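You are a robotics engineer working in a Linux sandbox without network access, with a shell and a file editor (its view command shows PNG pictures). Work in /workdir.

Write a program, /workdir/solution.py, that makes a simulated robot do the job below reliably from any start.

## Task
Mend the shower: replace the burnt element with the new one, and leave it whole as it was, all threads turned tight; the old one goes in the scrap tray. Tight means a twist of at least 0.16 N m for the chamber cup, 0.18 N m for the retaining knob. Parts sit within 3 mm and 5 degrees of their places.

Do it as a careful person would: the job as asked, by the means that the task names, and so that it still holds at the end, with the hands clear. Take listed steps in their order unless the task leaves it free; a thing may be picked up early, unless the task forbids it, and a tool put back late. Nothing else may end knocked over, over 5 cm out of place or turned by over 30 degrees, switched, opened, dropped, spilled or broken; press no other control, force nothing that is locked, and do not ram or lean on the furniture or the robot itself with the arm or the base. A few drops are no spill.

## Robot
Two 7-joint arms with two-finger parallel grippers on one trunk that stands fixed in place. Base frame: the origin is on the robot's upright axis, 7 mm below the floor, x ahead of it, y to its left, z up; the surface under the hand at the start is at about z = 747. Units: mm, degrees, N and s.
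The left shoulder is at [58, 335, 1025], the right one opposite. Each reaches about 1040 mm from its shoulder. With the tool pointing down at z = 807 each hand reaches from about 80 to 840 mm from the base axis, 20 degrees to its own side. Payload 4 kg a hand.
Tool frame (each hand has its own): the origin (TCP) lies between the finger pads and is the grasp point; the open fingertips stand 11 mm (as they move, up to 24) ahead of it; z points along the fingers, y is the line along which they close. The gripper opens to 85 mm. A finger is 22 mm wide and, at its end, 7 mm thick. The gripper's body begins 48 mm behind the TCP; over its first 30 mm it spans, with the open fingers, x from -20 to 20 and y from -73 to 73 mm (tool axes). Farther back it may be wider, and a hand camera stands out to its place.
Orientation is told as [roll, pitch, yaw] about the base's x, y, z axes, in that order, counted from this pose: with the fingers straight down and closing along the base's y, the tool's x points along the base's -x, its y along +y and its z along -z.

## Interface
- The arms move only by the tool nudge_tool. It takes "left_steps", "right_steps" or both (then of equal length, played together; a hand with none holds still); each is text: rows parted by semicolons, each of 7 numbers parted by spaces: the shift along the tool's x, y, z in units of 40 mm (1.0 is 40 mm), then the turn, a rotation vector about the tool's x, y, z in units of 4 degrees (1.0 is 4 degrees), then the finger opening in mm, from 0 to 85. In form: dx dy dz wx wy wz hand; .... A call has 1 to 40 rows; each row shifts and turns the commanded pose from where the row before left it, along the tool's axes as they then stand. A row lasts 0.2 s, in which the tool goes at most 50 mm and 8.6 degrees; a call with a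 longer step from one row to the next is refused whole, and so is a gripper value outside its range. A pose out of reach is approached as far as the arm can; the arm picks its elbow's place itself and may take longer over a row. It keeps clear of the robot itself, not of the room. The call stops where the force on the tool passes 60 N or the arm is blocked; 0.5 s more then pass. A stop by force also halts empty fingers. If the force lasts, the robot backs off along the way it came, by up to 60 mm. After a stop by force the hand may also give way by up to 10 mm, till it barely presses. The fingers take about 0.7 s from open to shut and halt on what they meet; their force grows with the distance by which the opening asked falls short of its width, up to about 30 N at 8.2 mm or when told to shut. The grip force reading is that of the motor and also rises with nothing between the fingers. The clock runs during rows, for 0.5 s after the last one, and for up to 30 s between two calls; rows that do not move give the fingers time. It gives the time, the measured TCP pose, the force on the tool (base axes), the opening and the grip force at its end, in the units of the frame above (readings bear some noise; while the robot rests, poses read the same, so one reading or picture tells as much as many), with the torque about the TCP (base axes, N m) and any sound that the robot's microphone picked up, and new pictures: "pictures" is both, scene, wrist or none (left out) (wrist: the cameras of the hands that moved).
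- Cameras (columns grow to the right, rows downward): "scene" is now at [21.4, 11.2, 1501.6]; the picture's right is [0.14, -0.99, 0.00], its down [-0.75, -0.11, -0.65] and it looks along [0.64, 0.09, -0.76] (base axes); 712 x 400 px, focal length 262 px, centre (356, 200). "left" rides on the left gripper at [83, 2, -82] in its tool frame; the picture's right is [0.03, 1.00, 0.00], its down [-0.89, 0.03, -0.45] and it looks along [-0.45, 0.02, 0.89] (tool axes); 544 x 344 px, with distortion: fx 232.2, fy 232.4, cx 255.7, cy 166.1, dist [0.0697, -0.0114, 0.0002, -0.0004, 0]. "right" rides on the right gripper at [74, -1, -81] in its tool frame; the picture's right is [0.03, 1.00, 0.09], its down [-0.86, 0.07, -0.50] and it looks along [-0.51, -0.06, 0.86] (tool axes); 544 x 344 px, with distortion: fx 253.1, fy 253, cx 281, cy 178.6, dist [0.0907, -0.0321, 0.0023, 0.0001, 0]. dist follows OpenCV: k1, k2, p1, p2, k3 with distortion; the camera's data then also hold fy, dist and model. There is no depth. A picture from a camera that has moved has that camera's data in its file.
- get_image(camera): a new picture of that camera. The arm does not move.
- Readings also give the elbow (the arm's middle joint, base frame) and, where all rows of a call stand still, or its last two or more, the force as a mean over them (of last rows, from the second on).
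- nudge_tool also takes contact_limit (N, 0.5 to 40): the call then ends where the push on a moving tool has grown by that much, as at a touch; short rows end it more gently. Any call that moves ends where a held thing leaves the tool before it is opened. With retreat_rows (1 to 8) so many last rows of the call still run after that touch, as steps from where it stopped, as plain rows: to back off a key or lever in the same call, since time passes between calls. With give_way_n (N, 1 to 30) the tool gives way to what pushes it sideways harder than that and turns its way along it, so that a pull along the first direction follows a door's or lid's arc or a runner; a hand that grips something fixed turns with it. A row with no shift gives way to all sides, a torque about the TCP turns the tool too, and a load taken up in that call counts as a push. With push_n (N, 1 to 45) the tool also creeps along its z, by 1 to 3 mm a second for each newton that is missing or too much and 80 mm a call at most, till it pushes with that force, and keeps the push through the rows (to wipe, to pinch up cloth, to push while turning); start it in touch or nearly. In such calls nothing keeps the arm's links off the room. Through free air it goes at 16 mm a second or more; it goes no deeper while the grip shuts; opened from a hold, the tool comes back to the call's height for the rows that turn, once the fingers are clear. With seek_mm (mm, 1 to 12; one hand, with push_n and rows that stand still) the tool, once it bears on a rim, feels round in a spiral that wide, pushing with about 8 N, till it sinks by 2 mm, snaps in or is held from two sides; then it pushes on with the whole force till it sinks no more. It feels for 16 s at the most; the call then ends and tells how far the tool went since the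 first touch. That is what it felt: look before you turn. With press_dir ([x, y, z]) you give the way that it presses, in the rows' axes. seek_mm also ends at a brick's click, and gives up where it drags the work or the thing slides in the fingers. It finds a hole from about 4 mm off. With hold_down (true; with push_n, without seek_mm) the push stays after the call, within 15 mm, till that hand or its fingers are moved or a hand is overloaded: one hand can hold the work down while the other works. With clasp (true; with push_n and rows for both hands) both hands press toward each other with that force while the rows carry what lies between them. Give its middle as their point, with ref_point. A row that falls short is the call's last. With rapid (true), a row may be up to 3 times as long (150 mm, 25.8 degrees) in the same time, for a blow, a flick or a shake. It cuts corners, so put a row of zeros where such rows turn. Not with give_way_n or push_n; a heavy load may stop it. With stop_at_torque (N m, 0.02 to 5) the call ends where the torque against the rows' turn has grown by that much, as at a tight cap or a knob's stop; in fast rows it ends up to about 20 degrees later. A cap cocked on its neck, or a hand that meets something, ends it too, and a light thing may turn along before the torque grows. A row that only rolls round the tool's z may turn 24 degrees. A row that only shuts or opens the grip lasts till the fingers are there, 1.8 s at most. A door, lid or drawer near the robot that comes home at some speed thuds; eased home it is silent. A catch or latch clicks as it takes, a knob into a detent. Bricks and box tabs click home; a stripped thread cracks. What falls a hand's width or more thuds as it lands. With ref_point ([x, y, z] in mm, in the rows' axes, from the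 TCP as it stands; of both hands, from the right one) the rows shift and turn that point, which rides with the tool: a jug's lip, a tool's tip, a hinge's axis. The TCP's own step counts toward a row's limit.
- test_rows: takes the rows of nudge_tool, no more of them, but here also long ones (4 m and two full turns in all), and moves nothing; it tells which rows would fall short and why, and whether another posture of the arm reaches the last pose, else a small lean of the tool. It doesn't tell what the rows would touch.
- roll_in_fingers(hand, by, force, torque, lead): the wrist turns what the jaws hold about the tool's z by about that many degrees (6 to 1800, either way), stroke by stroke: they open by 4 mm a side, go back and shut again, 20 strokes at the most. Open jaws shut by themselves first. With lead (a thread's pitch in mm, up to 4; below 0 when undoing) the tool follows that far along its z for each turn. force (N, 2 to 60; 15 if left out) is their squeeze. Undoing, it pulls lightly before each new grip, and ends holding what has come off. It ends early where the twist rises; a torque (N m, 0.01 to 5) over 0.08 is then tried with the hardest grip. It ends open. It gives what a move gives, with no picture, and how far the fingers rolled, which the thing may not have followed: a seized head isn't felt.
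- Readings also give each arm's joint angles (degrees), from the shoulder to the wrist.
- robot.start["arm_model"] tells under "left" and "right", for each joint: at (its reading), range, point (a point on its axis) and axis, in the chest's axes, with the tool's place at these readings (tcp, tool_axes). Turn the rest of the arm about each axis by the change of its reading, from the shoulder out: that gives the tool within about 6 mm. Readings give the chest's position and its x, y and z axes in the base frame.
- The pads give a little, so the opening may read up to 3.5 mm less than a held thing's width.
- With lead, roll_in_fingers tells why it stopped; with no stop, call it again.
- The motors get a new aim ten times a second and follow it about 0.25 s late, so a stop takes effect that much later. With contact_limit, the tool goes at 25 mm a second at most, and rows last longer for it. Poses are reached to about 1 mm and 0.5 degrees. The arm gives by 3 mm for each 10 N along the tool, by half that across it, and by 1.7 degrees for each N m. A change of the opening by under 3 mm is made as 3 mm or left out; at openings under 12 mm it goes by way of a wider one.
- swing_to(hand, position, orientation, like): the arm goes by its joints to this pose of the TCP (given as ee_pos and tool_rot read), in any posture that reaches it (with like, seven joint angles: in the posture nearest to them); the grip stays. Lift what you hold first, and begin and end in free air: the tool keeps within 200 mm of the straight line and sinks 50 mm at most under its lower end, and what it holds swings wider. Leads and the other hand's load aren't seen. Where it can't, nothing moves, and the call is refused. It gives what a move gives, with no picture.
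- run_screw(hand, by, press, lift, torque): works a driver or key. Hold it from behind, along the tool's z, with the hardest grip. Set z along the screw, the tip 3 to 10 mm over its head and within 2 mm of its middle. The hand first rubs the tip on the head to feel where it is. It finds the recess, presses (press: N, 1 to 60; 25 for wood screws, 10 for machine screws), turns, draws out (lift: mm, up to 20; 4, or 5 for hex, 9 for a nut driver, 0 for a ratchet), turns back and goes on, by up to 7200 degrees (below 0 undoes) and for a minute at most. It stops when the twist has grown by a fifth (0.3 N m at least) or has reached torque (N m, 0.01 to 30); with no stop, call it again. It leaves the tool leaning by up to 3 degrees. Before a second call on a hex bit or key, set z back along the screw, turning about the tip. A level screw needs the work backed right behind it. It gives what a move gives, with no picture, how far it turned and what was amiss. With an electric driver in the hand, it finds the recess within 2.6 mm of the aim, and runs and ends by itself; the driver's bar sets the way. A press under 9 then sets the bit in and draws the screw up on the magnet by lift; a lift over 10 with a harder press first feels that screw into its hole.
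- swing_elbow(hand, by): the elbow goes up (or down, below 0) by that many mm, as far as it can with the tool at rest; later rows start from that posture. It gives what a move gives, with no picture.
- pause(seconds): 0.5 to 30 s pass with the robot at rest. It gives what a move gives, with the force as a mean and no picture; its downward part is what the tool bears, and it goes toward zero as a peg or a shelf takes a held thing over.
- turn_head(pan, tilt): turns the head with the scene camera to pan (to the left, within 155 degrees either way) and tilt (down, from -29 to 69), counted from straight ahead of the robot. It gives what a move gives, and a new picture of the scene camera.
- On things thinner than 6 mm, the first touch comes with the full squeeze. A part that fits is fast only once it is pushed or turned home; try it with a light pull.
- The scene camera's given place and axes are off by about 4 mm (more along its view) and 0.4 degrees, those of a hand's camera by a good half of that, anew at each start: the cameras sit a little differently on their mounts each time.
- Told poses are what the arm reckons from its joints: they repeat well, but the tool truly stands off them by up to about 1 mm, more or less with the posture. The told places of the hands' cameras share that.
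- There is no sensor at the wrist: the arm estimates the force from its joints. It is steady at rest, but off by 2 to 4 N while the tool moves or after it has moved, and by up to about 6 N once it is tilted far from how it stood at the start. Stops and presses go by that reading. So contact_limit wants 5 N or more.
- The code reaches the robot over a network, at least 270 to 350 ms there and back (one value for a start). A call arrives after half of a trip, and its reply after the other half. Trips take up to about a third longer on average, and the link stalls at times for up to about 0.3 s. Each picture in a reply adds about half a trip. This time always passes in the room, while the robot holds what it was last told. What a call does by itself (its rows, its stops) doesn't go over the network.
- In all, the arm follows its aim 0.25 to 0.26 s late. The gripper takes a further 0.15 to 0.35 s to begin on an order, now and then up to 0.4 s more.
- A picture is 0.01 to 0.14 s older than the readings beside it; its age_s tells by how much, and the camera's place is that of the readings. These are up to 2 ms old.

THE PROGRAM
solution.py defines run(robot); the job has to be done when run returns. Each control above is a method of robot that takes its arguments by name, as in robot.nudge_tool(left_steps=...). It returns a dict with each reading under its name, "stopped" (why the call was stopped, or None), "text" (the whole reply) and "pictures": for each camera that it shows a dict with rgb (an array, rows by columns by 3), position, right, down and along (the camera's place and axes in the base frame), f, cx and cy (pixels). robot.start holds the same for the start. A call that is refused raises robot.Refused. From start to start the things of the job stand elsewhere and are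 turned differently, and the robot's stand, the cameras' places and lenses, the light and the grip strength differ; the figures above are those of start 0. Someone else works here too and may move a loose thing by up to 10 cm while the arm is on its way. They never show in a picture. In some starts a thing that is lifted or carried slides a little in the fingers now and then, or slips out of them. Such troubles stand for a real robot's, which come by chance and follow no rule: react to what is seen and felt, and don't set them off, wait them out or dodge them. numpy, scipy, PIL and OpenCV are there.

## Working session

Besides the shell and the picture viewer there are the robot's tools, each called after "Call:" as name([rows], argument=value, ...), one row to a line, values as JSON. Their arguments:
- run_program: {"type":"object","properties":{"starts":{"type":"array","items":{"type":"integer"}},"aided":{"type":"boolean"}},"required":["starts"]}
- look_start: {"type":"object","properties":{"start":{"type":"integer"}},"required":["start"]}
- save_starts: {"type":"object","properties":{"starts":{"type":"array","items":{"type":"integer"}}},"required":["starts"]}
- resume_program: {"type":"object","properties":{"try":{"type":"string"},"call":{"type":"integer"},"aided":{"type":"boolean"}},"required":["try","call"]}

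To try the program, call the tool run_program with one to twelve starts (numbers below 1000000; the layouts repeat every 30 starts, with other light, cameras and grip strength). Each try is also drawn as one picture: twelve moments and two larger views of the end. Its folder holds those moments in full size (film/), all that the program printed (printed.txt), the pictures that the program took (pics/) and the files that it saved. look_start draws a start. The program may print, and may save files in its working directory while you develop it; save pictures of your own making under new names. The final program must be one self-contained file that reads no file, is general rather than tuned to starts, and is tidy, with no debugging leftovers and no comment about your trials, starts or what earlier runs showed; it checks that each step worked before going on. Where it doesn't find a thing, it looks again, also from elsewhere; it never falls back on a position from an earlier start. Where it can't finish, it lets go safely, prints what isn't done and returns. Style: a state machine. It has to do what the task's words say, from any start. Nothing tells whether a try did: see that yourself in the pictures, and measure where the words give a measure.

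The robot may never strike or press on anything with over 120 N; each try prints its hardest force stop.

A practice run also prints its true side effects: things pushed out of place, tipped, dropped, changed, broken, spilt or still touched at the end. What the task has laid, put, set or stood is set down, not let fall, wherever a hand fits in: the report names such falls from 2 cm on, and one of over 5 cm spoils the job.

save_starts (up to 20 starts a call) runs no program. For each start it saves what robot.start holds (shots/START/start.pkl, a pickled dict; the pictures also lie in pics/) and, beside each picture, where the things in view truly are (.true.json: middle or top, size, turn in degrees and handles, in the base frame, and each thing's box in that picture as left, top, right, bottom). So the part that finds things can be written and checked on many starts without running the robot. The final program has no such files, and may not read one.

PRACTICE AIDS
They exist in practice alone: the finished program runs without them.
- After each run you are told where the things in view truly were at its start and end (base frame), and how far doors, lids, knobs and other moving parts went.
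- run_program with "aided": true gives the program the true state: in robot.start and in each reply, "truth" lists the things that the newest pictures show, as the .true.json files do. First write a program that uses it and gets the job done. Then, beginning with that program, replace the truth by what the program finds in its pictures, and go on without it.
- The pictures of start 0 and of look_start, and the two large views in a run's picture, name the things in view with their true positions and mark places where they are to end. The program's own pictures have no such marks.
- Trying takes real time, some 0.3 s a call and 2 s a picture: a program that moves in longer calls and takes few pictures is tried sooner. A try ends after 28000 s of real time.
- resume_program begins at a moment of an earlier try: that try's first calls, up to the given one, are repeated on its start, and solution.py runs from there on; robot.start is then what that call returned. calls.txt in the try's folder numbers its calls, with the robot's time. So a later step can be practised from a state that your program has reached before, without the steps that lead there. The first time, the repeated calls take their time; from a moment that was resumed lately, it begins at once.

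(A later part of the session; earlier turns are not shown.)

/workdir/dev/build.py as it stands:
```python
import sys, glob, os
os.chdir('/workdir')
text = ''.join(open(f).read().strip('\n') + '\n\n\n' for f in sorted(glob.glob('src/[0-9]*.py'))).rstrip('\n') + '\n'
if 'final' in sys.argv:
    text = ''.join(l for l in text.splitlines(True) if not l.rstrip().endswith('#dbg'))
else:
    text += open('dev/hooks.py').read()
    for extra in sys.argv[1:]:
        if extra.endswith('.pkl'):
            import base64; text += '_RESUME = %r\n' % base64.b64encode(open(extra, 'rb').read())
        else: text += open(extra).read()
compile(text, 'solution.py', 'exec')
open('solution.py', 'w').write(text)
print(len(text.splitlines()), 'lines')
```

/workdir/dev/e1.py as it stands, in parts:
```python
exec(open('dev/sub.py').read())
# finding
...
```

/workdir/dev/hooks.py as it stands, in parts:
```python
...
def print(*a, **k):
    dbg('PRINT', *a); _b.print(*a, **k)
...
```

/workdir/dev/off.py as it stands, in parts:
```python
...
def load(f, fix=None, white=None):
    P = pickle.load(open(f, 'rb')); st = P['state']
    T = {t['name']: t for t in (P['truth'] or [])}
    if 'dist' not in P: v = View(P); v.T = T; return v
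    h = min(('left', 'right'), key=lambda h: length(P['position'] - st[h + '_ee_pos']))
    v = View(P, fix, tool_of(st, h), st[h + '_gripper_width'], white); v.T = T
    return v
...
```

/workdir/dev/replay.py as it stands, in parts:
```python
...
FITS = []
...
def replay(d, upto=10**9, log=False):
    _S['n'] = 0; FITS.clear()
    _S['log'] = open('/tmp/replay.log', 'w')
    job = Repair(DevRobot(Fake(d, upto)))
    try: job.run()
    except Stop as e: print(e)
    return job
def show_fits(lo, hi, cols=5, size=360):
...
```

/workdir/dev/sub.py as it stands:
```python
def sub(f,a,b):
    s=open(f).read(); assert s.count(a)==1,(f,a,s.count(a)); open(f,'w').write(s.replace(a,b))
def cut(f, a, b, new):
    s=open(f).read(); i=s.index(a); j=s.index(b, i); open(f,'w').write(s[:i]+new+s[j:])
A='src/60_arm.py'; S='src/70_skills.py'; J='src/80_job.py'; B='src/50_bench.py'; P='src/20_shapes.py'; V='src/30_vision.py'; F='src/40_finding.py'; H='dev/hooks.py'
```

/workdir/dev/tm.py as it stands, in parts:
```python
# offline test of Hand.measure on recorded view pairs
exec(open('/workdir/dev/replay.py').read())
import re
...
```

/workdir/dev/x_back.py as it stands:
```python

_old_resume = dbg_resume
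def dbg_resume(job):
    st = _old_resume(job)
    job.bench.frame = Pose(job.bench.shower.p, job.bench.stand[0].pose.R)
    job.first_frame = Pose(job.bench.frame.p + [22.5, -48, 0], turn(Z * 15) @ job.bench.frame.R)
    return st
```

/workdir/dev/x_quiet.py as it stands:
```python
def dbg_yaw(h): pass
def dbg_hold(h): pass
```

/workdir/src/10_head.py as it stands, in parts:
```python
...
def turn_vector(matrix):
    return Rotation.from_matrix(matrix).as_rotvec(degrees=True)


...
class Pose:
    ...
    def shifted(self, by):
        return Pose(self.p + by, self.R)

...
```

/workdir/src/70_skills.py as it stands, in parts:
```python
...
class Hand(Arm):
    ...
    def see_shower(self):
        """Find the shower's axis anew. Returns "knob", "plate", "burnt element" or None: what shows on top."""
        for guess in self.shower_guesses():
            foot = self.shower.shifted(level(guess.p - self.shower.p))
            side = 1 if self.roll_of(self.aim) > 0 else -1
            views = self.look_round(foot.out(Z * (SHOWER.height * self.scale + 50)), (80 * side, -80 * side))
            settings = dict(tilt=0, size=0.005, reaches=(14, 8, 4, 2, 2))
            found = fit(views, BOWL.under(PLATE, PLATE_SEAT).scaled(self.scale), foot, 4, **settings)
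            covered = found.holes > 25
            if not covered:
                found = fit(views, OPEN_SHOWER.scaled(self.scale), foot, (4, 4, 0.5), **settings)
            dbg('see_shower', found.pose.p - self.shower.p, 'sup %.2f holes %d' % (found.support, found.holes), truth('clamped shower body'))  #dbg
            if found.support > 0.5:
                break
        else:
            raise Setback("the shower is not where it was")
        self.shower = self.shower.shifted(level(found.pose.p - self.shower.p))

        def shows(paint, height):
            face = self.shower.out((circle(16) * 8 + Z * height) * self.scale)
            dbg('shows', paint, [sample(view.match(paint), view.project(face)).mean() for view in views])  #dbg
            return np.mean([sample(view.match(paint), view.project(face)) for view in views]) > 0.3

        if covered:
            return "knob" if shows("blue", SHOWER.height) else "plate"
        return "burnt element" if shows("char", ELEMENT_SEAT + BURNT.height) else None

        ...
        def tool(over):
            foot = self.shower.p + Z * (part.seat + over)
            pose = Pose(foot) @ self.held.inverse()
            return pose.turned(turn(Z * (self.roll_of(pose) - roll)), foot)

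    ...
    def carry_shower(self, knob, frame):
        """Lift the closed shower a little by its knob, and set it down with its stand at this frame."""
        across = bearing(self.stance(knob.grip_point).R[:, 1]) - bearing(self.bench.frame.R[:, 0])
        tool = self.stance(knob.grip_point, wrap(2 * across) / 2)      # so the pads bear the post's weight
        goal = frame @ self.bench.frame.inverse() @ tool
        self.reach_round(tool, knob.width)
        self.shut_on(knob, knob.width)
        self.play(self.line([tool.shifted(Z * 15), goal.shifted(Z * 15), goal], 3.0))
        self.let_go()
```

```bash
cd /workdir && grep "STATE check_shower" runs/037_start199/log.txt && n=$(grep "STATE check_shower" runs/037_start199/log.txt | cut -d' ' -f1 | tr -d '[') && python3 dev/build.py dev/x_quiet.py dev/x_back.py runs/037_start199/state_$n.pkl
```

```text
[423 1017] STATE check_shower
1940 lines
```

Call:
resume_program(try="037_start199", call=423, aided=true)

```text
start 199: the program ran to its end; ended at 1075 s after 25 calls; force stops 0; side effects: none; picture: runs/041_start199/film.png
truly, at the start (base frame, mm): spray plate middle [646.0, -33.0, 837.0], turned -110.0 degrees; new element middle [718.0, -204.0, 758.0], turned -143.0 degrees; retaining knob middle [646.0, -33.0, 869.0], turned -110.0 degrees; scrap tray top [790.0, 202.0, 749.0], turned -103.0 degrees; clamped shower body middle [664.0, -39.0, 782.0], turned -110.0 degrees
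truly, at the end (base frame, mm): spray plate middle [657.0, -75.0, 837.0], turned -139.0 degrees; new element middle [657.0, -75.0, 825.0], turned -69.0 degrees; retaining knob middle [657.0, -75.0, 869.0], turned -40.0 degrees; burnt element middle [785.0, 204.0, 771.0], turned -35.0 degrees; scrap tray top [791.0, 202.0, 749.0], turned -103.0 degrees
The shower is mended.
t=1075 calls=25
```

```bash
cd /workdir && dev/l 041_start199 4 16 | grep -v -e track -e shows | cut -c1-170; dev/l 041_start199 | grep -v shows | tail
```

```text
[4 1023]   . get_image {'camera': 'right'}
[4 1023] see_shower [ 0.01 -0.07  0.12] sup 1.00 holes 56 T:[664.0, -39.0, 782.0] yaw -110.0 tilt 0 z [745.0, 818.0] size 140.0
[4 1023] STATE put_back_shower
[5 1025]   . nudge r 1  p [645.6, -32.9, 931.8] r [-0.1, -0.1, 127.2] F [-0.2, 0.1, -1.0] Tz -0.06 w 49.9 0.0 j [42, 60, 54, 42, -44, 92, -62] 
[6 1030]   . nudge r 21  p [645.7, -32.4, 910.4] r [0.3, -0.1, -110.1] F [-0.3, 0.5, -1.4] Tz -0.19 w 49.9 0.0 j [38, 57, 34, 44, -28, 85, 55] 
[7 1033]   . nudge r 11 {'contact_limit': 6.0} p [645.7, -33.0, 880.5] r [-0.2, -0.3, -110.2] F [-0.5, 0.0, -0.7] Tz -0.1 w 49.9 0.0 j [38, 58, 33, 46, -28, 81, 56] 
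[8 1035]   . nudge r 1  p [646.2, -33.1, 881.3] r [-0.1, -0.2, -110.2] F [0.6, -0.3, 0.2] Tz -0.07 w 29.1 31.3 j [38, 58, 33, 47, -28, 81, 56] 
[8 1035] shut knob w-width -0.6 off [ 0.03 -0.39 12.92]
[9 1042]   . nudge r 30  p [660.9, -76.0, 883.9] r [-1.0, 0.1, -94.8] F [-14.1, 2.1, 1.9] Tz -0.05 w 29.6 31.5 j [33, 58, 31, 47, -26, 82, 74] 
[10 1045]   . nudge r 1  p [657.1, -75.7, 881.8] r [-0.5, 0.1, -95.0] F [0.4, -0.3, -0.8] Tz -0.09 w 49.1 0.0 j [34, 57, 31, 49, -26, 80, 75] 
[11 1046]   . nudge r 3  p [669.0, -81.2, 916.1] r [-0.3, 0.1, -95.0] F [-0.1, -0.7, -1.2] Tz -0.12 w 49.1 0.1 j [32, 57, 31, 42, -26, 86, 74] 
[12 1048]   . nudge r 5  p [645.4, -32.7, 931.5] r [0.0, 0.0, -73.1] F [-0.1, -0.2, -0.9] Tz -0.11 w 49.1 0.1 j [35, 56, 26, 41, -21, 87, 89] 
[13 1050]   . nudge r 1  p [645.5, -32.9, 932.0] r [0.0, 0.0, -73.1] F [-1.0, 0.5, -0.9] Tz -0.18 w 85.3 0.0 j [35, 55, 26, 41, -21, 87, 89] 
[14 1050]   . get_image {'camera': 'right'}
[15 1054]   . nudge r 8  p [645.7, -32.8, 932.2] r [0.0, 0.0, 126.6] F [0.2, 0.0, -0.8] Tz -0.03 w 85.3 0.1 j [42, 60, 54, 41, -44, 92, -63] 
[16 1054]   . get_image {'camera': 'right'}
[16 1054] see_shower [4.07 0.92 0.7 ] sup 0.17 holes 0 T:[676.0, -77.0, 782.0] yaw -94.0 tilt 0 z [745.0, 818.0] size 140.0
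[0 0] STATE check_shower
[4 1023] see_shower [ 0.01 -0.07  0.12] sup 1.00 holes 56 T:[664.0, -39.0, 782.0] yaw -110.0 tilt 0 z [745.0, 818.0] size 140.0
[4 1023] STATE put_back_shower
[8 1035] shut knob w-width -0.6 off [ 0.03 -0.39 12.92]
[16 1054] see_shower [4.07 0.92 0.7 ] sup 0.17 holes 0 T:[676.0, -77.0, 782.0] yaw -94.0 tilt 0 z [745.0, 818.0] size 140.0
[22 1066] see_shower [ 10.82 -42.32  -0.37] sup 1.00 holes 57 T:[676.0, -77.0, 782.0] yaw -94.0 tilt 0 z [745.0, 818.0] size 140.0
[24 1071] moved [ 10.82 -42.32   0.  ] -4.0 T:[676.0, -77.0, 782.0] yaw -94.0 tilt 0 z [745.0, 818.0] size 140.0
[24 1071] STATE withdraw
[25 1075] PRINT The shower is mended.
[25 1075] END
```

```bash
cd /workdir && python3 - <<'EOF'
exec(open('dev/sub.py').read())
sub(S, "[tool.shifted(Z * 15), goal.shifted(Z * 15), goal], 3.0)", "[tool.shifted(Z * 25), goal.shifted(Z * 25), goal], 3.0)")
EOF
cat > /tmp/yw.py <<'EOF'
import pickle, sys
f=open(sys.argv[1]+'/rec.pkl','rb')
try:
    while True:
        n,kw,r=pickle.load(f)
        if r.get('truth') and r.get('pictures'):
            t={x['name']:x for x in r['truth']}
            print([(k[:8], t[k]['yaw'], t[k].get('centre')) for k in ('retaining knob','spray plate','clamped shower body') if k in t])
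except EOFError: pass
EOF
python3 /tmp/yw.py runs/041_start199 | uniq; python3 dev/build.py dev/x_quiet.py dev/x_back.py runs/037_start199/state_423.pkl
```

```text
[('retainin', -56.0, [646.0, -33.0, 869.0]), ('spray pl', -154.0, [646.0, -33.0, 837.0]), ('clamped ', -110.0, [664.0, -39.0, 782.0])]
[('retainin', -40.0, [657.0, -75.0, 869.0]), ('spray pl', -139.0, [657.0, -75.0, 837.0]), ('clamped ', -94.0, [676.0, -77.0, 782.0])]
1940 lines
```

Call:
resume_program(try="037_start199", call=423, aided=true)

```text
start 199: the program ran to its end; ended at 1076 s after 25 calls; force stops 0; side effects: none; picture: runs/042_start199/film.png
truly, at the start (base frame, mm): spray plate middle [646.0, -33.0, 837.0], turned -110.0 degrees; new element middle [718.0, -204.0, 758.0], turned -143.0 degrees; retaining knob middle [646.0, -33.0, 869.0], turned -110.0 degrees; scrap tray top [790.0, 202.0, 749.0], turned -103.0 degrees; clamped shower body middle [664.0, -39.0, 782.0], turned -110.0 degrees
truly, at the end (base frame, mm): spray plate middle [655.0, -76.0, 837.0], turned -138.0 degrees; retaining knob middle [656.0, -76.0, 869.0], turned -40.0 degrees; burnt element middle [785.0, 204.0, 771.0], turned -35.0 degrees; scrap tray top [791.0, 202.0, 749.0], turned -103.0 degrees
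The shower is mended.
t=1076 calls=25
```

```bash
cd /workdir && dev/l 042_start199 8 11 | grep -v -e track -e shows | cut -c1-170; python3 /tmp/yw.py runs/042_start199 | uniq
```

```text
[8 1035]   . nudge r 1  p [646.2, -33.1, 881.3] r [-0.1, -0.2, -110.2] F [0.6, -0.3, 0.2] Tz -0.07 w 29.1 31.3 j [38, 58, 33, 47, -28, 81, 56] 
[8 1035] shut knob w-width -0.6 off [ 0.03 -0.39 12.92]
[9 1043]   . nudge r 36  p [660.3, -77.0, 884.4] r [-1.3, 0.0, -95.1] F [-16.8, 1.0, 6.2] Tz -0.19 w 29.6 31.5 j [33, 58, 31, 46, -26, 82, 74] 
[10 1046]   . nudge r 1  p [655.8, -76.7, 881.8] r [-0.6, 0.0, -95.2] F [-0.7, -0.5, -1.4] Tz -0.13 w 49.1 0.0 j [34, 57, 31, 50, -26, 80, 74] 
[11 1048]   . nudge r 3  p [668.3, -81.3, 916.0] r [-0.1, 0.0, -95.2] F [-0.4, -1.1, -0.2] Tz -0.1 w 49.1 0.1 j [32, 56, 30, 43, -25, 85, 73] 
[('retainin', -56.0, [646.0, -33.0, 869.0]), ('spray pl', -154.0, [646.0, -33.0, 837.0]), ('clamped ', -110.0, [664.0, -39.0, 782.0])]
[('retainin', -40.0, [656.0, -76.0, 869.0]), ('spray pl', -138.0, [655.0, -76.0, 837.0]), ('clamped ', -94.0, [675.0, -77.0, 782.0])]
```

```bash
cd /workdir && python3 - <<'EOF'
exec(open('dev/sub.py').read())
sub(S, "[tool.shifted(Z * 25), goal.shifted(Z * 25), goal], 3.0)", "[tool.shifted(Z * 15), goal.shifted(Z * 15), goal], 3.0)")
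EOF
python3 dev/build.py dev/x_quiet.py
```

```text
1932 lines
```

Call:
run_program(starts=[198,204,205,206,207,208,209,210,211,212,213,214])

```text
start 198: the program ran to its end; ended at 1003 s after 402 calls; force stops 0; side effects: none; picture: runs/043_start198/film.png
truly, at the start (base frame, mm): spray plate middle [618.0, -36.0, 855.0], turned -82.0 degrees; new element middle [470.0, -203.0, 762.0], turned 179.0 degrees; retaining knob middle [618.0, -36.0, 888.0], turned -82.0 degrees; scrap tray top [737.0, 215.0, 765.0], turned 103.0 degrees
truly, at the end (base frame, mm): spray plate middle [618.0, -37.0, 855.0], turned -118.0 degrees; new element middle [618.0, -37.0, 843.0], turned -179.0 degrees; retaining knob middle [618.0, -37.0, 888.0], turned 5.0 degrees; burnt element middle [737.0, 214.0, 787.0], turned 99.0 degrees; scrap tray top [737.0, 215.0, 765.0], turned 103.0 degrees
The cup took a twist of 0.62 N m.
The knob took a twist of 0.39 N m.
The shower is mended.
t=1003 calls=402

start 204: the program ran to its end; ended at 550 s after 212 calls; force stops 0; side effects: none; picture: runs/043_start204/film.png
truly, at the start (base frame, mm): spray plate middle [651.0, 45.0, 852.0], turned -109.0 degrees; new element middle [632.0, -214.0, 765.0], turned 34.0 degrees; retaining knob middle [651.0, 45.0, 887.0], turned -109.0 degrees; scrap tray top [777.0, 255.0, 755.0], turned -93.0 degrees
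truly, at the end (base frame, mm): spray plate middle [651.0, 45.0, 852.0], turned -66.0 degrees; retaining knob middle [651.0, 45.0, 887.0], turned -70.0 degrees; burnt element middle [780.0, 254.0, 778.0], turned 115.0 degrees; scrap tray top [778.0, 255.0, 755.0], turned -93.0 degrees
The cover took a twist of 0.40 N m.
The shower is mended.
t=550 calls=212

start 205: the program ran to its end; ended at 1072 s after 438 calls; force stops 0; side effects: none; picture: runs/043_start205/film.png
truly, at the start (base frame, mm): spray plate middle [642.0, -38.0, 844.0], turned -84.0 degrees; new element middle [653.0, -187.0, 761.0], turned -96.0 degrees; retaining knob middle [642.0, -38.0, 877.0], turned -84.0 degrees; scrap tray top [792.0, 215.0, 752.0], turned -3.0 degrees; clamped shower body middle [662.0, -36.0, 786.0], turned -84.0 degrees
truly, at the end (base frame, mm): spray plate middle [642.0, -38.0, 844.0], turned -130.0 degrees; retaining knob middle [642.0, -38.0, 877.0], turned 49.0 degrees; burnt element middle [795.0, 213.0, 775.0], turned -27.0 degrees; scrap tray top [792.0, 215.0, 752.0], turned -3.0 degrees
The cup took a twist of 0.77 N m.
The knob took a twist of 0.49 N m.
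The shower is mended.
t=1072 calls=438

start 206: the program ran to its end; ended at 588 s after 240 calls; force stops 0; side effects: none; picture: runs/043_start206/film.png
truly, at the start (base frame, mm): spray plate middle [581.0, 13.0, 848.0], turned -101.0 degrees; new element middle [589.0, -103.0, 759.0], turned -101.0 degrees; retaining knob middle [581.0, 13.0, 883.0], turned -101.0 degrees; scrap tray top [711.0, 226.0, 749.0], turned -107.0 degrees
truly, at the end (base frame, mm): spray plate middle [581.0, 13.0, 848.0], turned -137.0 degrees; retaining knob middle [581.0, 13.0, 883.0], turned -142.0 degrees; burnt element middle [708.0, 226.0, 773.0], turned -16.0 degrees; scrap tray top [711.0, 226.0, 749.0], turned -107.0 degrees; scrap tray middle [711.0, 226.0, 755.0], turned -107.0 degrees
open_shower: the knob slipped out of the fingers
The cover took a twist of 0.47 N m.
The shower is mended.
t=588 calls=240

start 207: the program ran to its end; ended at 528 s after 215 calls; force stops 0; side effects: none; picture: runs/043_start207/film.png
truly, at the start (base frame, mm): spray plate middle [624.0, -46.0, 859.0], turned -89.0 degrees; new element middle [689.0, -198.0, 769.0], turned -42.0 degrees; retaining knob middle [624.0, -46.0, 894.0], turned -89.0 degrees; scrap tray top [748.0, 162.0, 759.0], turned 87.0 degrees; clamped shower body middle [646.0, -45.0, 796.0], turned -89.0 degrees
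truly, at the end (base frame, mm): spray plate middle [624.0, -46.0, 859.0], turned 127.0 degrees; retaining knob middle [624.0, -46.0, 894.0], turned 125.0 degrees; burnt element middle [747.0, 161.0, 783.0], turned 136.0 degrees; scrap tray top [748.0, 162.0, 759.0], turned 87.0 degrees
The cover took a twist of 0.41 N m.
The shower is mended.
t=528 calls=215

start 208: the program ran to its end; ended at 585 s after 247 calls; force stops 0; side effects: none; picture: runs/043_start208/film.png
truly, at the start (base frame, mm): spray plate middle [596.0, -140.0, 845.0], turned -82.0 degrees; new element middle [650.0, -237.0, 757.0], turned -169.0 degrees; retaining knob middle [596.0, -140.0, 880.0], turned -82.0 degrees; scrap tray top [733.0, 95.0, 747.0], turned 120.0 degrees; clamped shower body middle [617.0, -137.0, 784.0], turned -82.0 degrees
truly, at the end (base frame, mm): spray plate middle [596.0, -140.0, 845.0], turned 40.0 degrees; retaining knob middle [596.0, -140.0, 880.0], turned 36.0 degrees; burnt element middle [735.0, 94.0, 771.0], turned 154.0 degrees; scrap tray top [733.0, 95.0, 747.0], turned 120.0 degrees; clamped shower body middle [617.0, -137.0, 784.0], turned -82.0 degrees
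stand_new_element: the new element slipped out of the fingers
The cover took a twist of 0.44 N m.
The shower is mended.
t=585 calls=247

start 209: the program ran to its end; ended at 5658 s after 2201 calls; force stops 0; side effects: none; picture: runs/043_start209/film.png
truly, at the start (base frame, mm): spray plate middle [598.0, -96.0, 842.0], turned -98.0 degrees; new element middle [526.0, -284.0, 759.0], turned 128.0 degrees; retaining knob middle [598.0, -96.0, 876.0], turned -98.0 degrees; scrap tray top [731.0, 89.0, 750.0], turned 112.0 degrees; clamped shower body middle [618.0, -99.0, 784.0], turned -98.0 degrees; scrap tray middle [731.0, 89.0, 756.0], turned 112.0 degrees; shower work board middle [754.0, -127.0, 740.0], turned -93.0 degrees
truly, at the end (base frame, mm): spray plate middle [596.0, -95.0, 842.0], turned -118.0 degrees; chamber cup middle [596.0, -95.0, 845.0], turned 112.0 degrees; retaining knob middle [596.0, -95.0, 876.0], turned -28.0 degrees; burnt element middle [733.0, 87.0, 772.0], turned 141.0 degrees; scrap tray top [731.0, 89.0, 750.0], turned 112.0 degrees
look_around: what the right camera shows is not the closed shower
The cup took a twist of 0.70 N m.
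close_shower: the cup is tight -2.0 mm off its seat
The cup took a twist of 0.58 N m.
close_shower: the cup is tight -2.2 mm off its seat
The cup took a twist of 0.56 N m.
close_shower: the cup is tight -2.0 mm off its seat
The cup took a twist of 0.51 N m.
close_shower: the cup is tight -2.1 mm off its seat
The cup took a twist of 0.63 N m.
close_shower: the cup is tight -2.0 mm off its seat
The cup took a twist of 0.59 N m.
close_shower: the cup is tight -2.0 mm off its seat
The cup took a twist of 0.53 N m.
close_shower: the cup is tight -2.0 mm off its seat
The cup took a twist of 0.57 N m.
close_shower: the cup is tight -2.0 mm off its seat
The cup took a twist of 0.49 N m.
close_shower: the cup is tight -1.8 mm off its seat
The cup took a twist of 0.77 N m.
close_shower: the cup is tight -2.1 mm off its seat
The cup took a twist of 0.54 N m.
close_shower: the cup is tight -2.0 mm off its seat
The cup took a twist of 0.68 N m.
close_shower: the cup is tight -1.9 mm off its seat
The cup took a twist of 0.61 N m.
close_shower: the cup is tight -1.9 mm off its seat
The cup took a twist of 0.64 N m.
close_shower: the cup is tight -2.0 mm off its seat
The cup took a twist of 0.51 N m.
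close_shower: the cup is tight -2.1 mm off its seat
The cup took a twist of 0.62 N m.
close_shower: the cup is tight -2.0 mm off its seat
The cup took a twist of 0.57 N m.
close_shower: the cup is tight -2.0 mm off its seat
The cup took a twist of 0.49 N m.
close_shower: the cup is tight -1.9 mm off its seat
The cup took a twist of 0.60 N m.
close_shower: the cup is tight -2.0 mm off its seat
The cup took a twist of 0.50 N m.
close_shower: the cup is tight -2.0 mm off its seat
The cup took a twist of 0.59 N m.
close_shower: the cup is tight -1.8 mm off its seat
The cup took a twist of 0.54 N m.
The knob took a twist of 0.46 N m.
The shower is mended.
t=5658 calls=2201

start 210: the program ran to its end; ended at 971 s after 355 calls; force stops 0; side effects: none; picture: runs/043_start210/film.png
truly, at the start (base frame, mm): spray plate middle [660.0, 42.0, 859.0], turned -94.0 degrees; new element middle [614.0, -224.0, 772.0], turned -106.0 degrees; retaining knob middle [660.0, 42.0, 894.0], turned -94.0 degrees; scrap tray top [782.0, 272.0, 762.0], turned 49.0 degrees
truly, at the end (base frame, mm): spray plate middle [660.0, 40.0, 859.0], turned -103.0 degrees; retaining knob middle [660.0, 41.0, 894.0], turned 148.0 degrees; burnt element middle [781.0, 273.0, 786.0], turned -23.0 degrees; scrap tray top [782.0, 272.0, 762.0], turned 49.0 degrees
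The cup took a twist of 0.62 N m.
The knob took a twist of 0.48 N m.
The shower is mended.
t=970 calls=355

start 211: the program ran to its end; ended at 529 s after 209 calls; force stops 0; side effects: none; picture: runs/043_start211/film.png
truly, at the start (base frame, mm): spray plate middle [681.0, -54.0, 852.0], turned -110.0 degrees; new element middle [642.0, -158.0, 760.0], turned -162.0 degrees; retaining knob middle [681.0, -54.0, 889.0], turned -110.0 degrees; scrap tray top [803.0, 196.0, 750.0], turned 70.0 degrees
truly, at the end (base frame, mm): spray plate middle [680.0, -55.0, 852.0], turned 176.0 degrees; retaining knob middle [681.0, -54.0, 889.0], turned 176.0 degrees; burnt element middle [806.0, 197.0, 775.0], turned -35.0 degrees; scrap tray top [803.0, 196.0, 750.0], turned 70.0 degrees
The cover took a twist of 0.36 N m.
The shower is mended.
t=528 calls=209

start 212: the program ran to its end; ended at 551 s after 215 calls; force stops 0; side effects: none; picture: runs/043_start212/film.png
truly, at the start (base frame, mm): spray plate middle [623.0, 40.0, 851.0], turned -104.0 degrees; new element middle [595.0, -211.0, 765.0], turned -62.0 degrees; retaining knob middle [623.0, 40.0, 885.0], turned -104.0 degrees; scrap tray top [737.0, 239.0, 755.0], turned 84.0 degrees
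truly, at the end (base frame, mm): spray plate middle [623.0, 40.0, 851.0], turned 152.0 degrees; retaining knob middle [623.0, 40.0, 885.0], turned 147.0 degrees; burnt element middle [737.0, 239.0, 779.0], turned 138.0 degrees; scrap tray top [737.0, 239.0, 755.0], turned 84.0 degrees
The cover took a twist of 0.44 N m.
The shower is mended.
t=551 calls=215

start 213: the program ran to its end; ended at 553 s after 219 calls; force stops 0; side effects: none; picture: runs/043_start213/film.png
truly, at the start (base frame, mm): spray plate middle [640.0, -8.0, 857.0], turned -96.0 degrees; new element middle [537.0, -261.0, 763.0], turned -122.0 degrees; retaining knob middle [640.0, -8.0, 893.0], turned -96.0 degrees; scrap tray top [755.0, 203.0, 757.0], turned 57.0 degrees; clamped shower body middle [662.0, -10.0, 794.0], turned -96.0 degrees
truly, at the end (base frame, mm): spray plate middle [640.0, -8.0, 857.0], turned 133.0 degrees; new element middle [640.0, -8.0, 843.0], turned -94.0 degrees; retaining knob middle [640.0, -8.0, 893.0], turned 130.0 degrees; burnt element middle [754.0, 203.0, 781.0], turned 128.0 degrees; scrap tray top [755.0, 203.0, 757.0], turned 57.0 degrees
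The cover took a twist of 0.46 N m.
The shower is mended.
t=552 calls=219

start 214: the program ran to its end; ended at 627 s after 256 calls; force stops 0; side effects: none; picture: runs/043_start214/film.png
truly, at the start (base frame, mm): spray plate middle [649.0, -62.0, 845.0], turned -94.0 degrees; new element middle [593.0, -166.0, 762.0], turned -102.0 degrees; retaining knob middle [649.0, -62.0, 878.0], turned -94.0 degrees; scrap tray top [775.0, 147.0, 753.0], turned 91.0 degrees; clamped shower body middle [669.0, -63.0, 787.0], turned -94.0 degrees
truly, at the end (base frame, mm): spray plate middle [649.0, -61.0, 845.0], turned 165.0 degrees; new element middle [649.0, -62.0, 832.0], turned 50.0 degrees; retaining knob middle [649.0, -62.0, 878.0], turned 149.0 degrees; burnt element middle [780.0, 145.0, 775.0], turned 136.0 degrees; scrap tray top [776.0, 147.0, 753.0], turned 91.0 degrees
The cover took a twist of 0.38 N m.
The shower is mended.
t=627 calls=256
```

```bash
cd /workdir; dev/l 043_start209 | grep -v -e twist -e shows -e "screw " | head -42 | cut -c1-170; for r in runs/036_* runs/037_* runs/043_*; do echo -n "$(basename $r) "; grep -h "survey" $r/log.txt | sed -e 's/.*scale/s/' | cut -c1-13 | tr '\n' ' '; awk '/STATE check_new/{c=1} c&&/touch height/{printf "%s ", $5}' $r/log.txt | cut -c1-40; done
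```

```text
[0 0] STATE look_around
[3 18] tray [713.92  86.98 768.  ] [52.84 61.21] True 
[3 18] bench [588.98 -95.56 745.9 ] 0.0 mat [ 738.92 -125.85  750.  ] [335.84 247.79] leaflet gap 213 [235.6   89.08] 
[17 50] touch height-top -2.13
[17 50] survey [597.14 -95.74 889.08] scale 0.981 0.982 D 121.7 [ 1.29 -1.    1.88] [238.8  212.88 182.83] sup 0.97  
[30 86] STATE look_around
[33 91] tray [715.75  85.28 768.  ] [53.21 60.7 ] True 
[33 91] bench [594.07 -98.15 742.7 ] 0.0 mat [ 742.19 -129.33  750.  ] [336.22 250.83] leaflet gap 210 [237.11  91.27] 
[47 122] touch height-top 0.50
[47 122] survey [597.15 -95.99 889.33] scale 0.994 0.994 D 123.3 [ 1.32 -0.46 -0.32] [228.27 203.49 175.72] sup 0.99  
[62 156] touch height-top -0.24
[62 156] survey [597.29 -95.81 888.97] scale 0.974 0.974 D 120.8 [ 4.34 -1.02 -2.22] [187.06 182.71 166.35] sup 0.94  
[62 156] tray [723.95  88.27 764.42] [53.83 61.24] True 
[62 156] bench [597.29 -95.81 746.42] -8 mat [ 750.94 -128.14  746.42] [338.12 252.88] leaflet gap 216 [239.15  91.94] 
[62 156] STATE stand_new_element
[68 172] measure new element [ 525.82 -283.45  759.21] [-0.59 -0.8   0.09] sup 0.71 holes 0 [0.58, 0.54] 
[68 172] turn_up 6 width 29 tool axis [ 0.23  0.54 -0.81] x [-0.57 -0.59 -0.56] goal [-0.  0.  1.] [-21.  45.   0. 115. -67.  40. -49.]
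[72 183] shut new element w-width -0.1 off [-11.57   0.09  30.14]
[76 198] set_down new element dz -1.0
[83 214] measure new element [ 597.41 -275.2   767.19] [0. 0. 1.] sup 0.86 holes 0 [0.6, 0.63] 
[83 214] STATE open_shower
[87 224] see_shower [ 0.26 -0.15 -0.21] sup 1.00 holes 60 
[91 240] shut knob w-width -0.7 off [ 0.91  0.29 14.06]
[143 390] came along 2.0 [-5.34  4.73 -5.97]
[149 403] set_down knob dz 0.8
[151 406] STATE open_shower
[156 415] see_shower [-0.11  0.57  0.46] sup 1.00 holes 59 
[160 426] shut plate w-width -0.5 off [ 0.12 -0.73 19.83]
[165 443] set_down plate dz -0.6
[167 446] STATE open_shower
[172 455] see_shower [-0.11 -0.07  1.15] sup 1.00 holes 0 
[176 466] shut cup w-width 0.7 off [ 0.23  0.52 10.59]
[195 523] set_down cup dz 0.9
[197 526] STATE open_shower
[202 537] see_shower [0.11 0.11 0.87] sup 1.00 holes 0 
[202 537] STATE scrap_burnt_element
[207 550] see_shower [0.15 0.32 1.44] sup 1.00 holes 0 
[211 562] shut burnt element w-width -0.5 off [-0.73  0.09 22.05]
[214 568] tray [730.84  88.5  764.42] [50.01 62.36] True 
[218 584] set_down burnt element dz -2.2
[220 587] STATE check_tray
[223 596] tray [730.83  88.53 764.42] [49.85 62.27] True 
036_start180 s 1.033 1.032 s 1.035 1.035 1.32 -0.91 -0.17 
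036_start181 s 1.075 1.075 s 1.085 1.086 1.34 0.82 
036_start182 s 1.009 1.009 s 1.011 1.011 0.53 -0.19 
036_start183 s 1.044 1.045 s 1.055 1.054 0.96 0.76 
036_start184 s 0.987 0.987 s 0.990 0.993 1.83 0.21 0.67 
036_start185 s 0.931 0.931 s 0.932 0.932 0.22 -0.09 
036_start186 s 0.952 0.952 s 0.957 0.957 0.96 -0.63 0.12 
036_start187 s 1.000 1.001 s 0.994 0.994 0.24 -0.41 
036_start188 s 1.059 1.060 s 1.061 1.061 0.81 0.06 
036_start189 s 0.986 0.986 s 0.983 0.982 0.42 -0.71 0.02 
036_start190 s 0.942 0.941 s 0.947 0.947 0.55 0.21 
036_start191 s 0.990 0.990 s 1.001 1.000 1.86 0.23 1.01 
037_start192 s 0.972 0.972 s 0.971 0.973 0.62 -0.11 
037_start193 s 0.996 0.997 s 0.997 0.997 0.87 -0.72 0.12 
037_start194 s 0.936 0.936 s 0.935 0.935 0.66 -0.51 0.09 
037_start195 s 1.054 1.054 s 1.049 1.050 0.52 0.23 
037_start196 s 0.957 0.957 s 0.952 0.953 -0.16 -1.18 -0.42 
037_start197 s 0.975 0.975 s 0.972 0.972 -0.25 -0.11 
037_start198 s 0.957 0.957 s 0.972 0.973 1.60 
037_start199 s 0.928 0.928 s 0.928 0.929 0.33 -0.55 0.11 
037_start200 s 0.965 0.964 s 0.971 0.969 0.67 -0.37 0.21 
037_start201 s 1.032 1.032 s 1.032 1.034 0.95 -0.43 0.14 
037_start202 s 1.037 1.037 s 1.033 1.032 -0.00 0.18 
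037_start203 s 1.045 1.046 s 1.035 1.036 -0.04 0.68 
043_start198 s 0.970 0.970 s 0.973 0.973 1.16 -0.01 0.29 
043_start204 s 1.042 1.042 s 1.032 1.031 -0.06 0.48 
043_start205 s 0.969 0.968 s 0.977 0.976 1.04 -0.25 0.59 
043_start206 s 1.046 1.046 s 1.045 1.045 0.35 0.30 
043_start207 s 1.064 1.066 s 1.067 1.067 1.04 -0.13 
043_start208 s 1.040 1.039 s 1.022 1.020 -1.02 -1.59 
043_start209 s 0.981 0.982 s 0.994 0.994 s 0.974 0.974 -0.44 -2.00 -2.21 -2.01 -2.15 -2.01 -2.0
043_start210 s 1.025 1.028 s 1.023 1.031 1.09 -0.90 -0.11 
043_start211 s 1.101 1.099 s 1.082 1.083 -0.49 -1.25 
043_start212 s 1.014 1.013 s 1.005 1.006 0.03 0.52 
043_start213 s 1.066 1.068 s 1.062 1.062 0.30 -0.29 
043_start214 s 0.966 0.966 s 0.973 0.976 0.68 0.57 
```

```bash
cd /workdir && cat dev/replay.py; ls runs/043_start209/pics | grep png | head -20 | tr '\n' ' '; cat dev/mont.py
```

```text
# exec this, then: job = replay('runs/xxx', upto=N)  -> runs current src against recorded replies until call N is done
exec(open('/workdir/dev/off.py').read())
def records(d):
    f = open(d + '/rec.pkl', 'rb'); out = []
    while True:
        try: out.append(pickle.load(f))
        except EOFError: break
    fs = iter(sorted((f for f in glob.glob(d + '/pics/*.png') if '/000_' not in f), key=lambda f: int(os.path.basename(f).split('_')[0])))
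    for i, (n, k, r) in enumerate(out):
        for c, p in r['pictures'].items(): p['rgb'] = next(fs) if i else d + '/pics/000_%s.png' % c
    return out
def decoded(r):
    r = dict(r); r['pictures'] = {c: {**p, 'rgb': cv2.imread(p['rgb'])[..., ::-1]} for c, p in r['pictures'].items()}; return r
class Stop(BaseException): pass
class Fake:
    replay = True
    class Refused(Exception): pass
    def __init__(s, d, upto):
        s.rec = records(d); s.start = decoded(s.rec[0][2]); s.i = 0; s.upto = min(upto, len(s.rec) - 1)
    def __getattr__(s, name):
        def call(**kw):
            s.i += 1
            if s.i > s.upto or s.rec[s.i][0] != name: raise Stop('stop at %d' % s.i)
            return decoded(s.rec[s.i][2])
        return call
FITS = []
_fit = fit
def fit(views, shape, pose, *a, **k):
    r = _fit(views, shape, pose, *a, **k); FITS.append((_S['n'], list(views), shape, pose, r)); return r
def replay(d, upto=10**9, log=False):
    _S['n'] = 0; FITS.clear()
    _S['log'] = open('/tmp/replay.log', 'w')
    job = Repair(DevRobot(Fake(d, upto)))
    try: job.run()
    except Stop as e: print(e)
    return job
def show_fits(lo, hi, cols=5, size=360):
    ims = []
    for n, views, shape, pose, r in FITS:
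        if lo <= n <= hi:
            for v in views:
                im = np.ascontiguousarray(draw(v, shape.scaled(r.scale), r.pose))
                im = cv2.resize(im, None, fx=size / max(im.shape[:2]), fy=size / max(im.shape[:2]), interpolation=cv2.INTER_AREA)
                cv2.putText(im, '%d sup %.2f' % (n, r.support), (4, 14), 0, 0.5, (0, 255, 255), 1); ims.append(im)
    sheet(ims, cols)
def state(f):
    class U(pickle.Unpickler):
        def persistent_load(s, n): return None if n in ('robot', 'none') else globals()[n]
    s = U(open(f, 'rb')).load(); b = s[1]['bench']
    if not hasattr(b, 'stand') and b.shower is not None: b.set_shower(b.shower, s[1]['scale'], bearing(b.body[0].pose.R[:, 0]))
    for p in b.parts.values(): p.__dict__.setdefault('lost', False)
    return s
def states(d): return sorted((int(f.split('_')[-1][:-4]), f) for f in glob.glob(d + '/state_*.pkl'))
def views_of(d):
    """(call, hand, view, truth dict, job state) for hand pictures after the survey"""
    S = [(n, state(f)) for n, f in states(d)]; S = [(n, s[1]) for n, s in S if s[0] != 'look_around']
    r = {}
    for n, (name, k, new) in enumerate(records(d)):
        r = {**r, **new}
        if name != 'get_image' or not S or n <= S[0][0]: continue
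        job = [s for m, s in S if m < n][-1]
        side = list(r['pictures'])[0]; h = [h for h in job['hands'] if h.side == side][0]
        v = View(decoded(r)['pictures'][side], h.fix, tool_of(r, side), r[side + '_gripper_width'], h.white)
        yield n, h, v, {t['name']: t for t in r.get('truth', [])}, job
TN = {'retaining knob': 'knob', 'spray plate': 'plate', 'chamber cup': 'cup', 'new element': 'new element', 'burnt element': 'burnt element'}
000_left.png 000_right.png 000_scene.png 005_scene.png 008_left.png 010_left.png 013_left.png 016_left.png 028_right.png 031_right.png 033_right.png 036_right.png 046_scene.png 049_left.png 051_left.png 054_left.png 057_left.png 068_right.png 070_right.png 073_right.png import sys,pickle,cv2,numpy as np
# usage: mont.py out cols scale files...
out,cols,sc=sys.argv[1],int(sys.argv[2]),float(sys.argv[3])
ims=[]
for f in sys.argv[4:]:
    crop=None
    if '@' in f: f,c=f.split('@'); crop=[int(x) for x in c.split(',')]
    im=pickle.load(open(f,'rb'))['rgb'][...,::-1] if f.endswith('pkl') else cv2.imread(f)
    if crop: im=im[crop[1]:crop[3],crop[0]:crop[2]]
    im=cv2.resize(np.ascontiguousarray(im),None,fx=sc,fy=sc,interpolation=cv2.INTER_CUBIC if sc>=1 else cv2.INTER_AREA)
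    cv2.putText(im,'/'.join(f.split('/')[-2:]),(5,14),0,0.45,(0,255,255),1)
    ims.append(im)
H=max(i.shape[0] for i in ims);W=max(i.shape[1] for i in ims)
rows=(len(ims)+cols-1)//cols
M=np.zeros((rows*H,cols*W,3),np.uint8)
for i,im in enumerate(ims): M[i//cols*H:i//cols*H+im.shape[0],i%cols*W:i%cols*W+im.shape[1]]=im
cv2.imwrite(out,M)
```

```bash
cd /workdir && cat dev/off.py | head -40; cat > /tmp/r1.py <<'EOF'
exec(open('/workdir/dev/replay.py').read())
job = replay('/workdir/runs/043_start209', upto=62)
for n, views, shape, pose, r in FITS:
    if n in (19,20,21,22,23,24,25,26, 56,57): print(n, len(views), '%.3f' % (shape.scale * r.scale), r.pose.p, 'sup %.2f holes %d' % (r.support, r.holes), r.fix.p, turn_vector(r.fix.R))
keep = [f for f in FITS if f[0] <= 30 and len(f[1]) == 4][-1:] + [f for f in FITS if len(f[1]) == 4][-1:]
FITS[:] = keep
show_fits(0, 100, cols=4, size=380)
EOF
python3 /tmp/r1.py
```

```text
import pickle, glob, time, sys, os
os.chdir('/workdir')
for f in sorted(glob.glob('src/[0-9]*.py')):
    exec(compile(open(f).read(), f, 'exec'))
exec(open('dev/hooks.py').read()); _S['log'] = open(os.devnull, 'w')
np.set_printoptions(precision=2, suppress=True, linewidth=200)
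def tool_of(st, h):
    return Pose(st[h + '_ee_pos'], Rotation.from_euler('xyz', st[h + '_tool_rot'], degrees=True).as_matrix() @ TOOL_DOWN)
def load(f, fix=None, white=None):
    P = pickle.load(open(f, 'rb')); st = P['state']
    T = {t['name']: t for t in (P['truth'] or [])}
    if 'dist' not in P: v = View(P); v.T = T; return v
    h = min(('left', 'right'), key=lambda h: length(P['position'] - st[h + '_ee_pos']))
    v = View(P, fix, tool_of(st, h), st[h + '_gripper_width'], white); v.T = T
    return v
def draw(view, shape, pose, k=3, pad=25):
    L = outline(view, shape, pose)
    im = cv2.resize(np.clip(view.rgb, 0, 255).astype(np.uint8)[..., ::-1], None, fx=k, fy=k, interpolation=cv2.INTER_CUBIC)
    for u in L.pixels: cv2.circle(im, tuple(((u + .5) * k - .5).round().astype(int)), 1, (0, 0, 255), -1)
    if len(L.pixels) == 0: return im
    lo = np.maximum((L.pixels.min(0) - pad) * k, 0).astype(int); hi = ((L.pixels.max(0) + pad) * k).astype(int)
    return im[lo[1]:hi[1], lo[0]:hi[0]]
def sheet(ims, cols, out='pics/m.png', size=None):
    if size: ims = [cv2.resize(i, None, fx=size / max(i.shape[:2]), fy=size / max(i.shape[:2]), interpolation=cv2.INTER_AREA) for i in ims]
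    H = max(i.shape[0] for i in ims); W = max(i.shape[1] for i in ims)
    M = np.zeros(((len(ims) + cols - 1) // cols * H, cols * W, 3), np.uint8)
    for i, im in enumerate(ims): M[i // cols * H:i // cols * H + im.shape[0], i % cols * W:i % cols * W + im.shape[1]] = im
    cv2.imwrite(out, M)
look_around: what the right camera shows is not the closed shower
stop at 63
20 1 1.000 [591.35 -92.42 735.92] sup 1.00 holes 64 [0. 0. 0.] [0. 0. 0.]
20 1 1.000 [ 661.73 -112.69  745.99] sup 0.20 holes 3 [0. 0. 0.] [0. 0. 0.]
20 1 1.000 [591.34 -92.41 735.92] sup 1.00 holes 64 [0. 0. 0.] [0. 0. 0.]
20 1 1.000 [591.34 -92.42 735.91] sup 1.00 holes 64 [0. 0. 0.] [0. 0. 0.]
20 1 1.000 [592.21 -92.49 736.23] sup 0.96 holes 64 [0. 0. 0.] [0. 0. 0.]
26 4 0.910 [597.88 -90.87 764.7 ] sup 0.41 holes 23 [-0.    4.31 -1.68] [ 0.78  0.23 -0.25]
26 4 0.940 [596.9  -94.65 755.27] sup 0.52 holes 30 [ 2.18  3.17 -0.66] [ 0.53  0.48 -0.34]
26 4 0.970 [594.46 -92.03 746.08] sup 0.52 holes 31 [-0.28  0.29 -0.4 ] [ 0.14  0.21 -0.17]
26 4 1.000 [590.64 -93.95 736.9 ] sup 0.56 holes 35 [-0.19 -0.72  0.87] [-0.54  0.22 -0.21]
26 4 1.030 [590.31 -94.11 727.59] sup 0.54 holes 25 [ 0.22 -4.78  0.54] [-1.05  0.12 -0.16]
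26 4 1.060 [588.95 -94.61 717.68] sup 0.47 holes 18 [-0.72 -7.28 -0.27] [-1.49  0.33 -0.12]
26 4 1.090 [586.9  -94.5  707.88] sup 0.42 holes 14 [-1.01 -9.93 -0.79] [-2.    0.16 -0.  ]
26 4 0.978 [591.61 -95.49 743.08] sup 0.58 holes 35 [1.48 2.26 1.53] [-0.1   0.25 -0.23]
56 4 0.910 [598.33 -91.08 765.05] sup 0.45 holes 25 [ 0.53  3.6  -1.7 ] [0.61 0.07 0.13]
56 4 0.940 [597.11 -95.68 756.32] sup 0.59 holes 53 [ 3.98  2.77 -1.35] [0.2  0.14 0.32]
56 4 0.970 [595.51 -93.43 746.24] sup 0.57 holes 33 [ 1.25 -0.55 -0.4 ] [-0.04  0.16  0.49]
56 4 1.000 [590.79 -93.88 736.76] sup 0.55 holes 34 [-0.33 -0.94  1.21] [-0.56  0.17  0.53]
56 4 1.030 [590.61 -94.01 727.44] sup 0.51 holes 27 [-0.47 -4.7   0.84] [-0.93  0.23  0.45]
56 4 1.060 [588.23 -94.79 718.08] sup 0.40 holes 19 [-1.41 -6.1   1.45] [-1.21  0.41  0.46]
56 4 1.090 [586.06 -94.64 708.66] sup 0.34 holes 18 [-2.61 -8.45  1.49] [-1.6   0.46  0.5 ]
56 4 0.974 [597.29 -95.81 746.67] sup 0.94 holes 60 [ 4.36 -0.92 -2.44] [-0.11  0.12  0.44]
```

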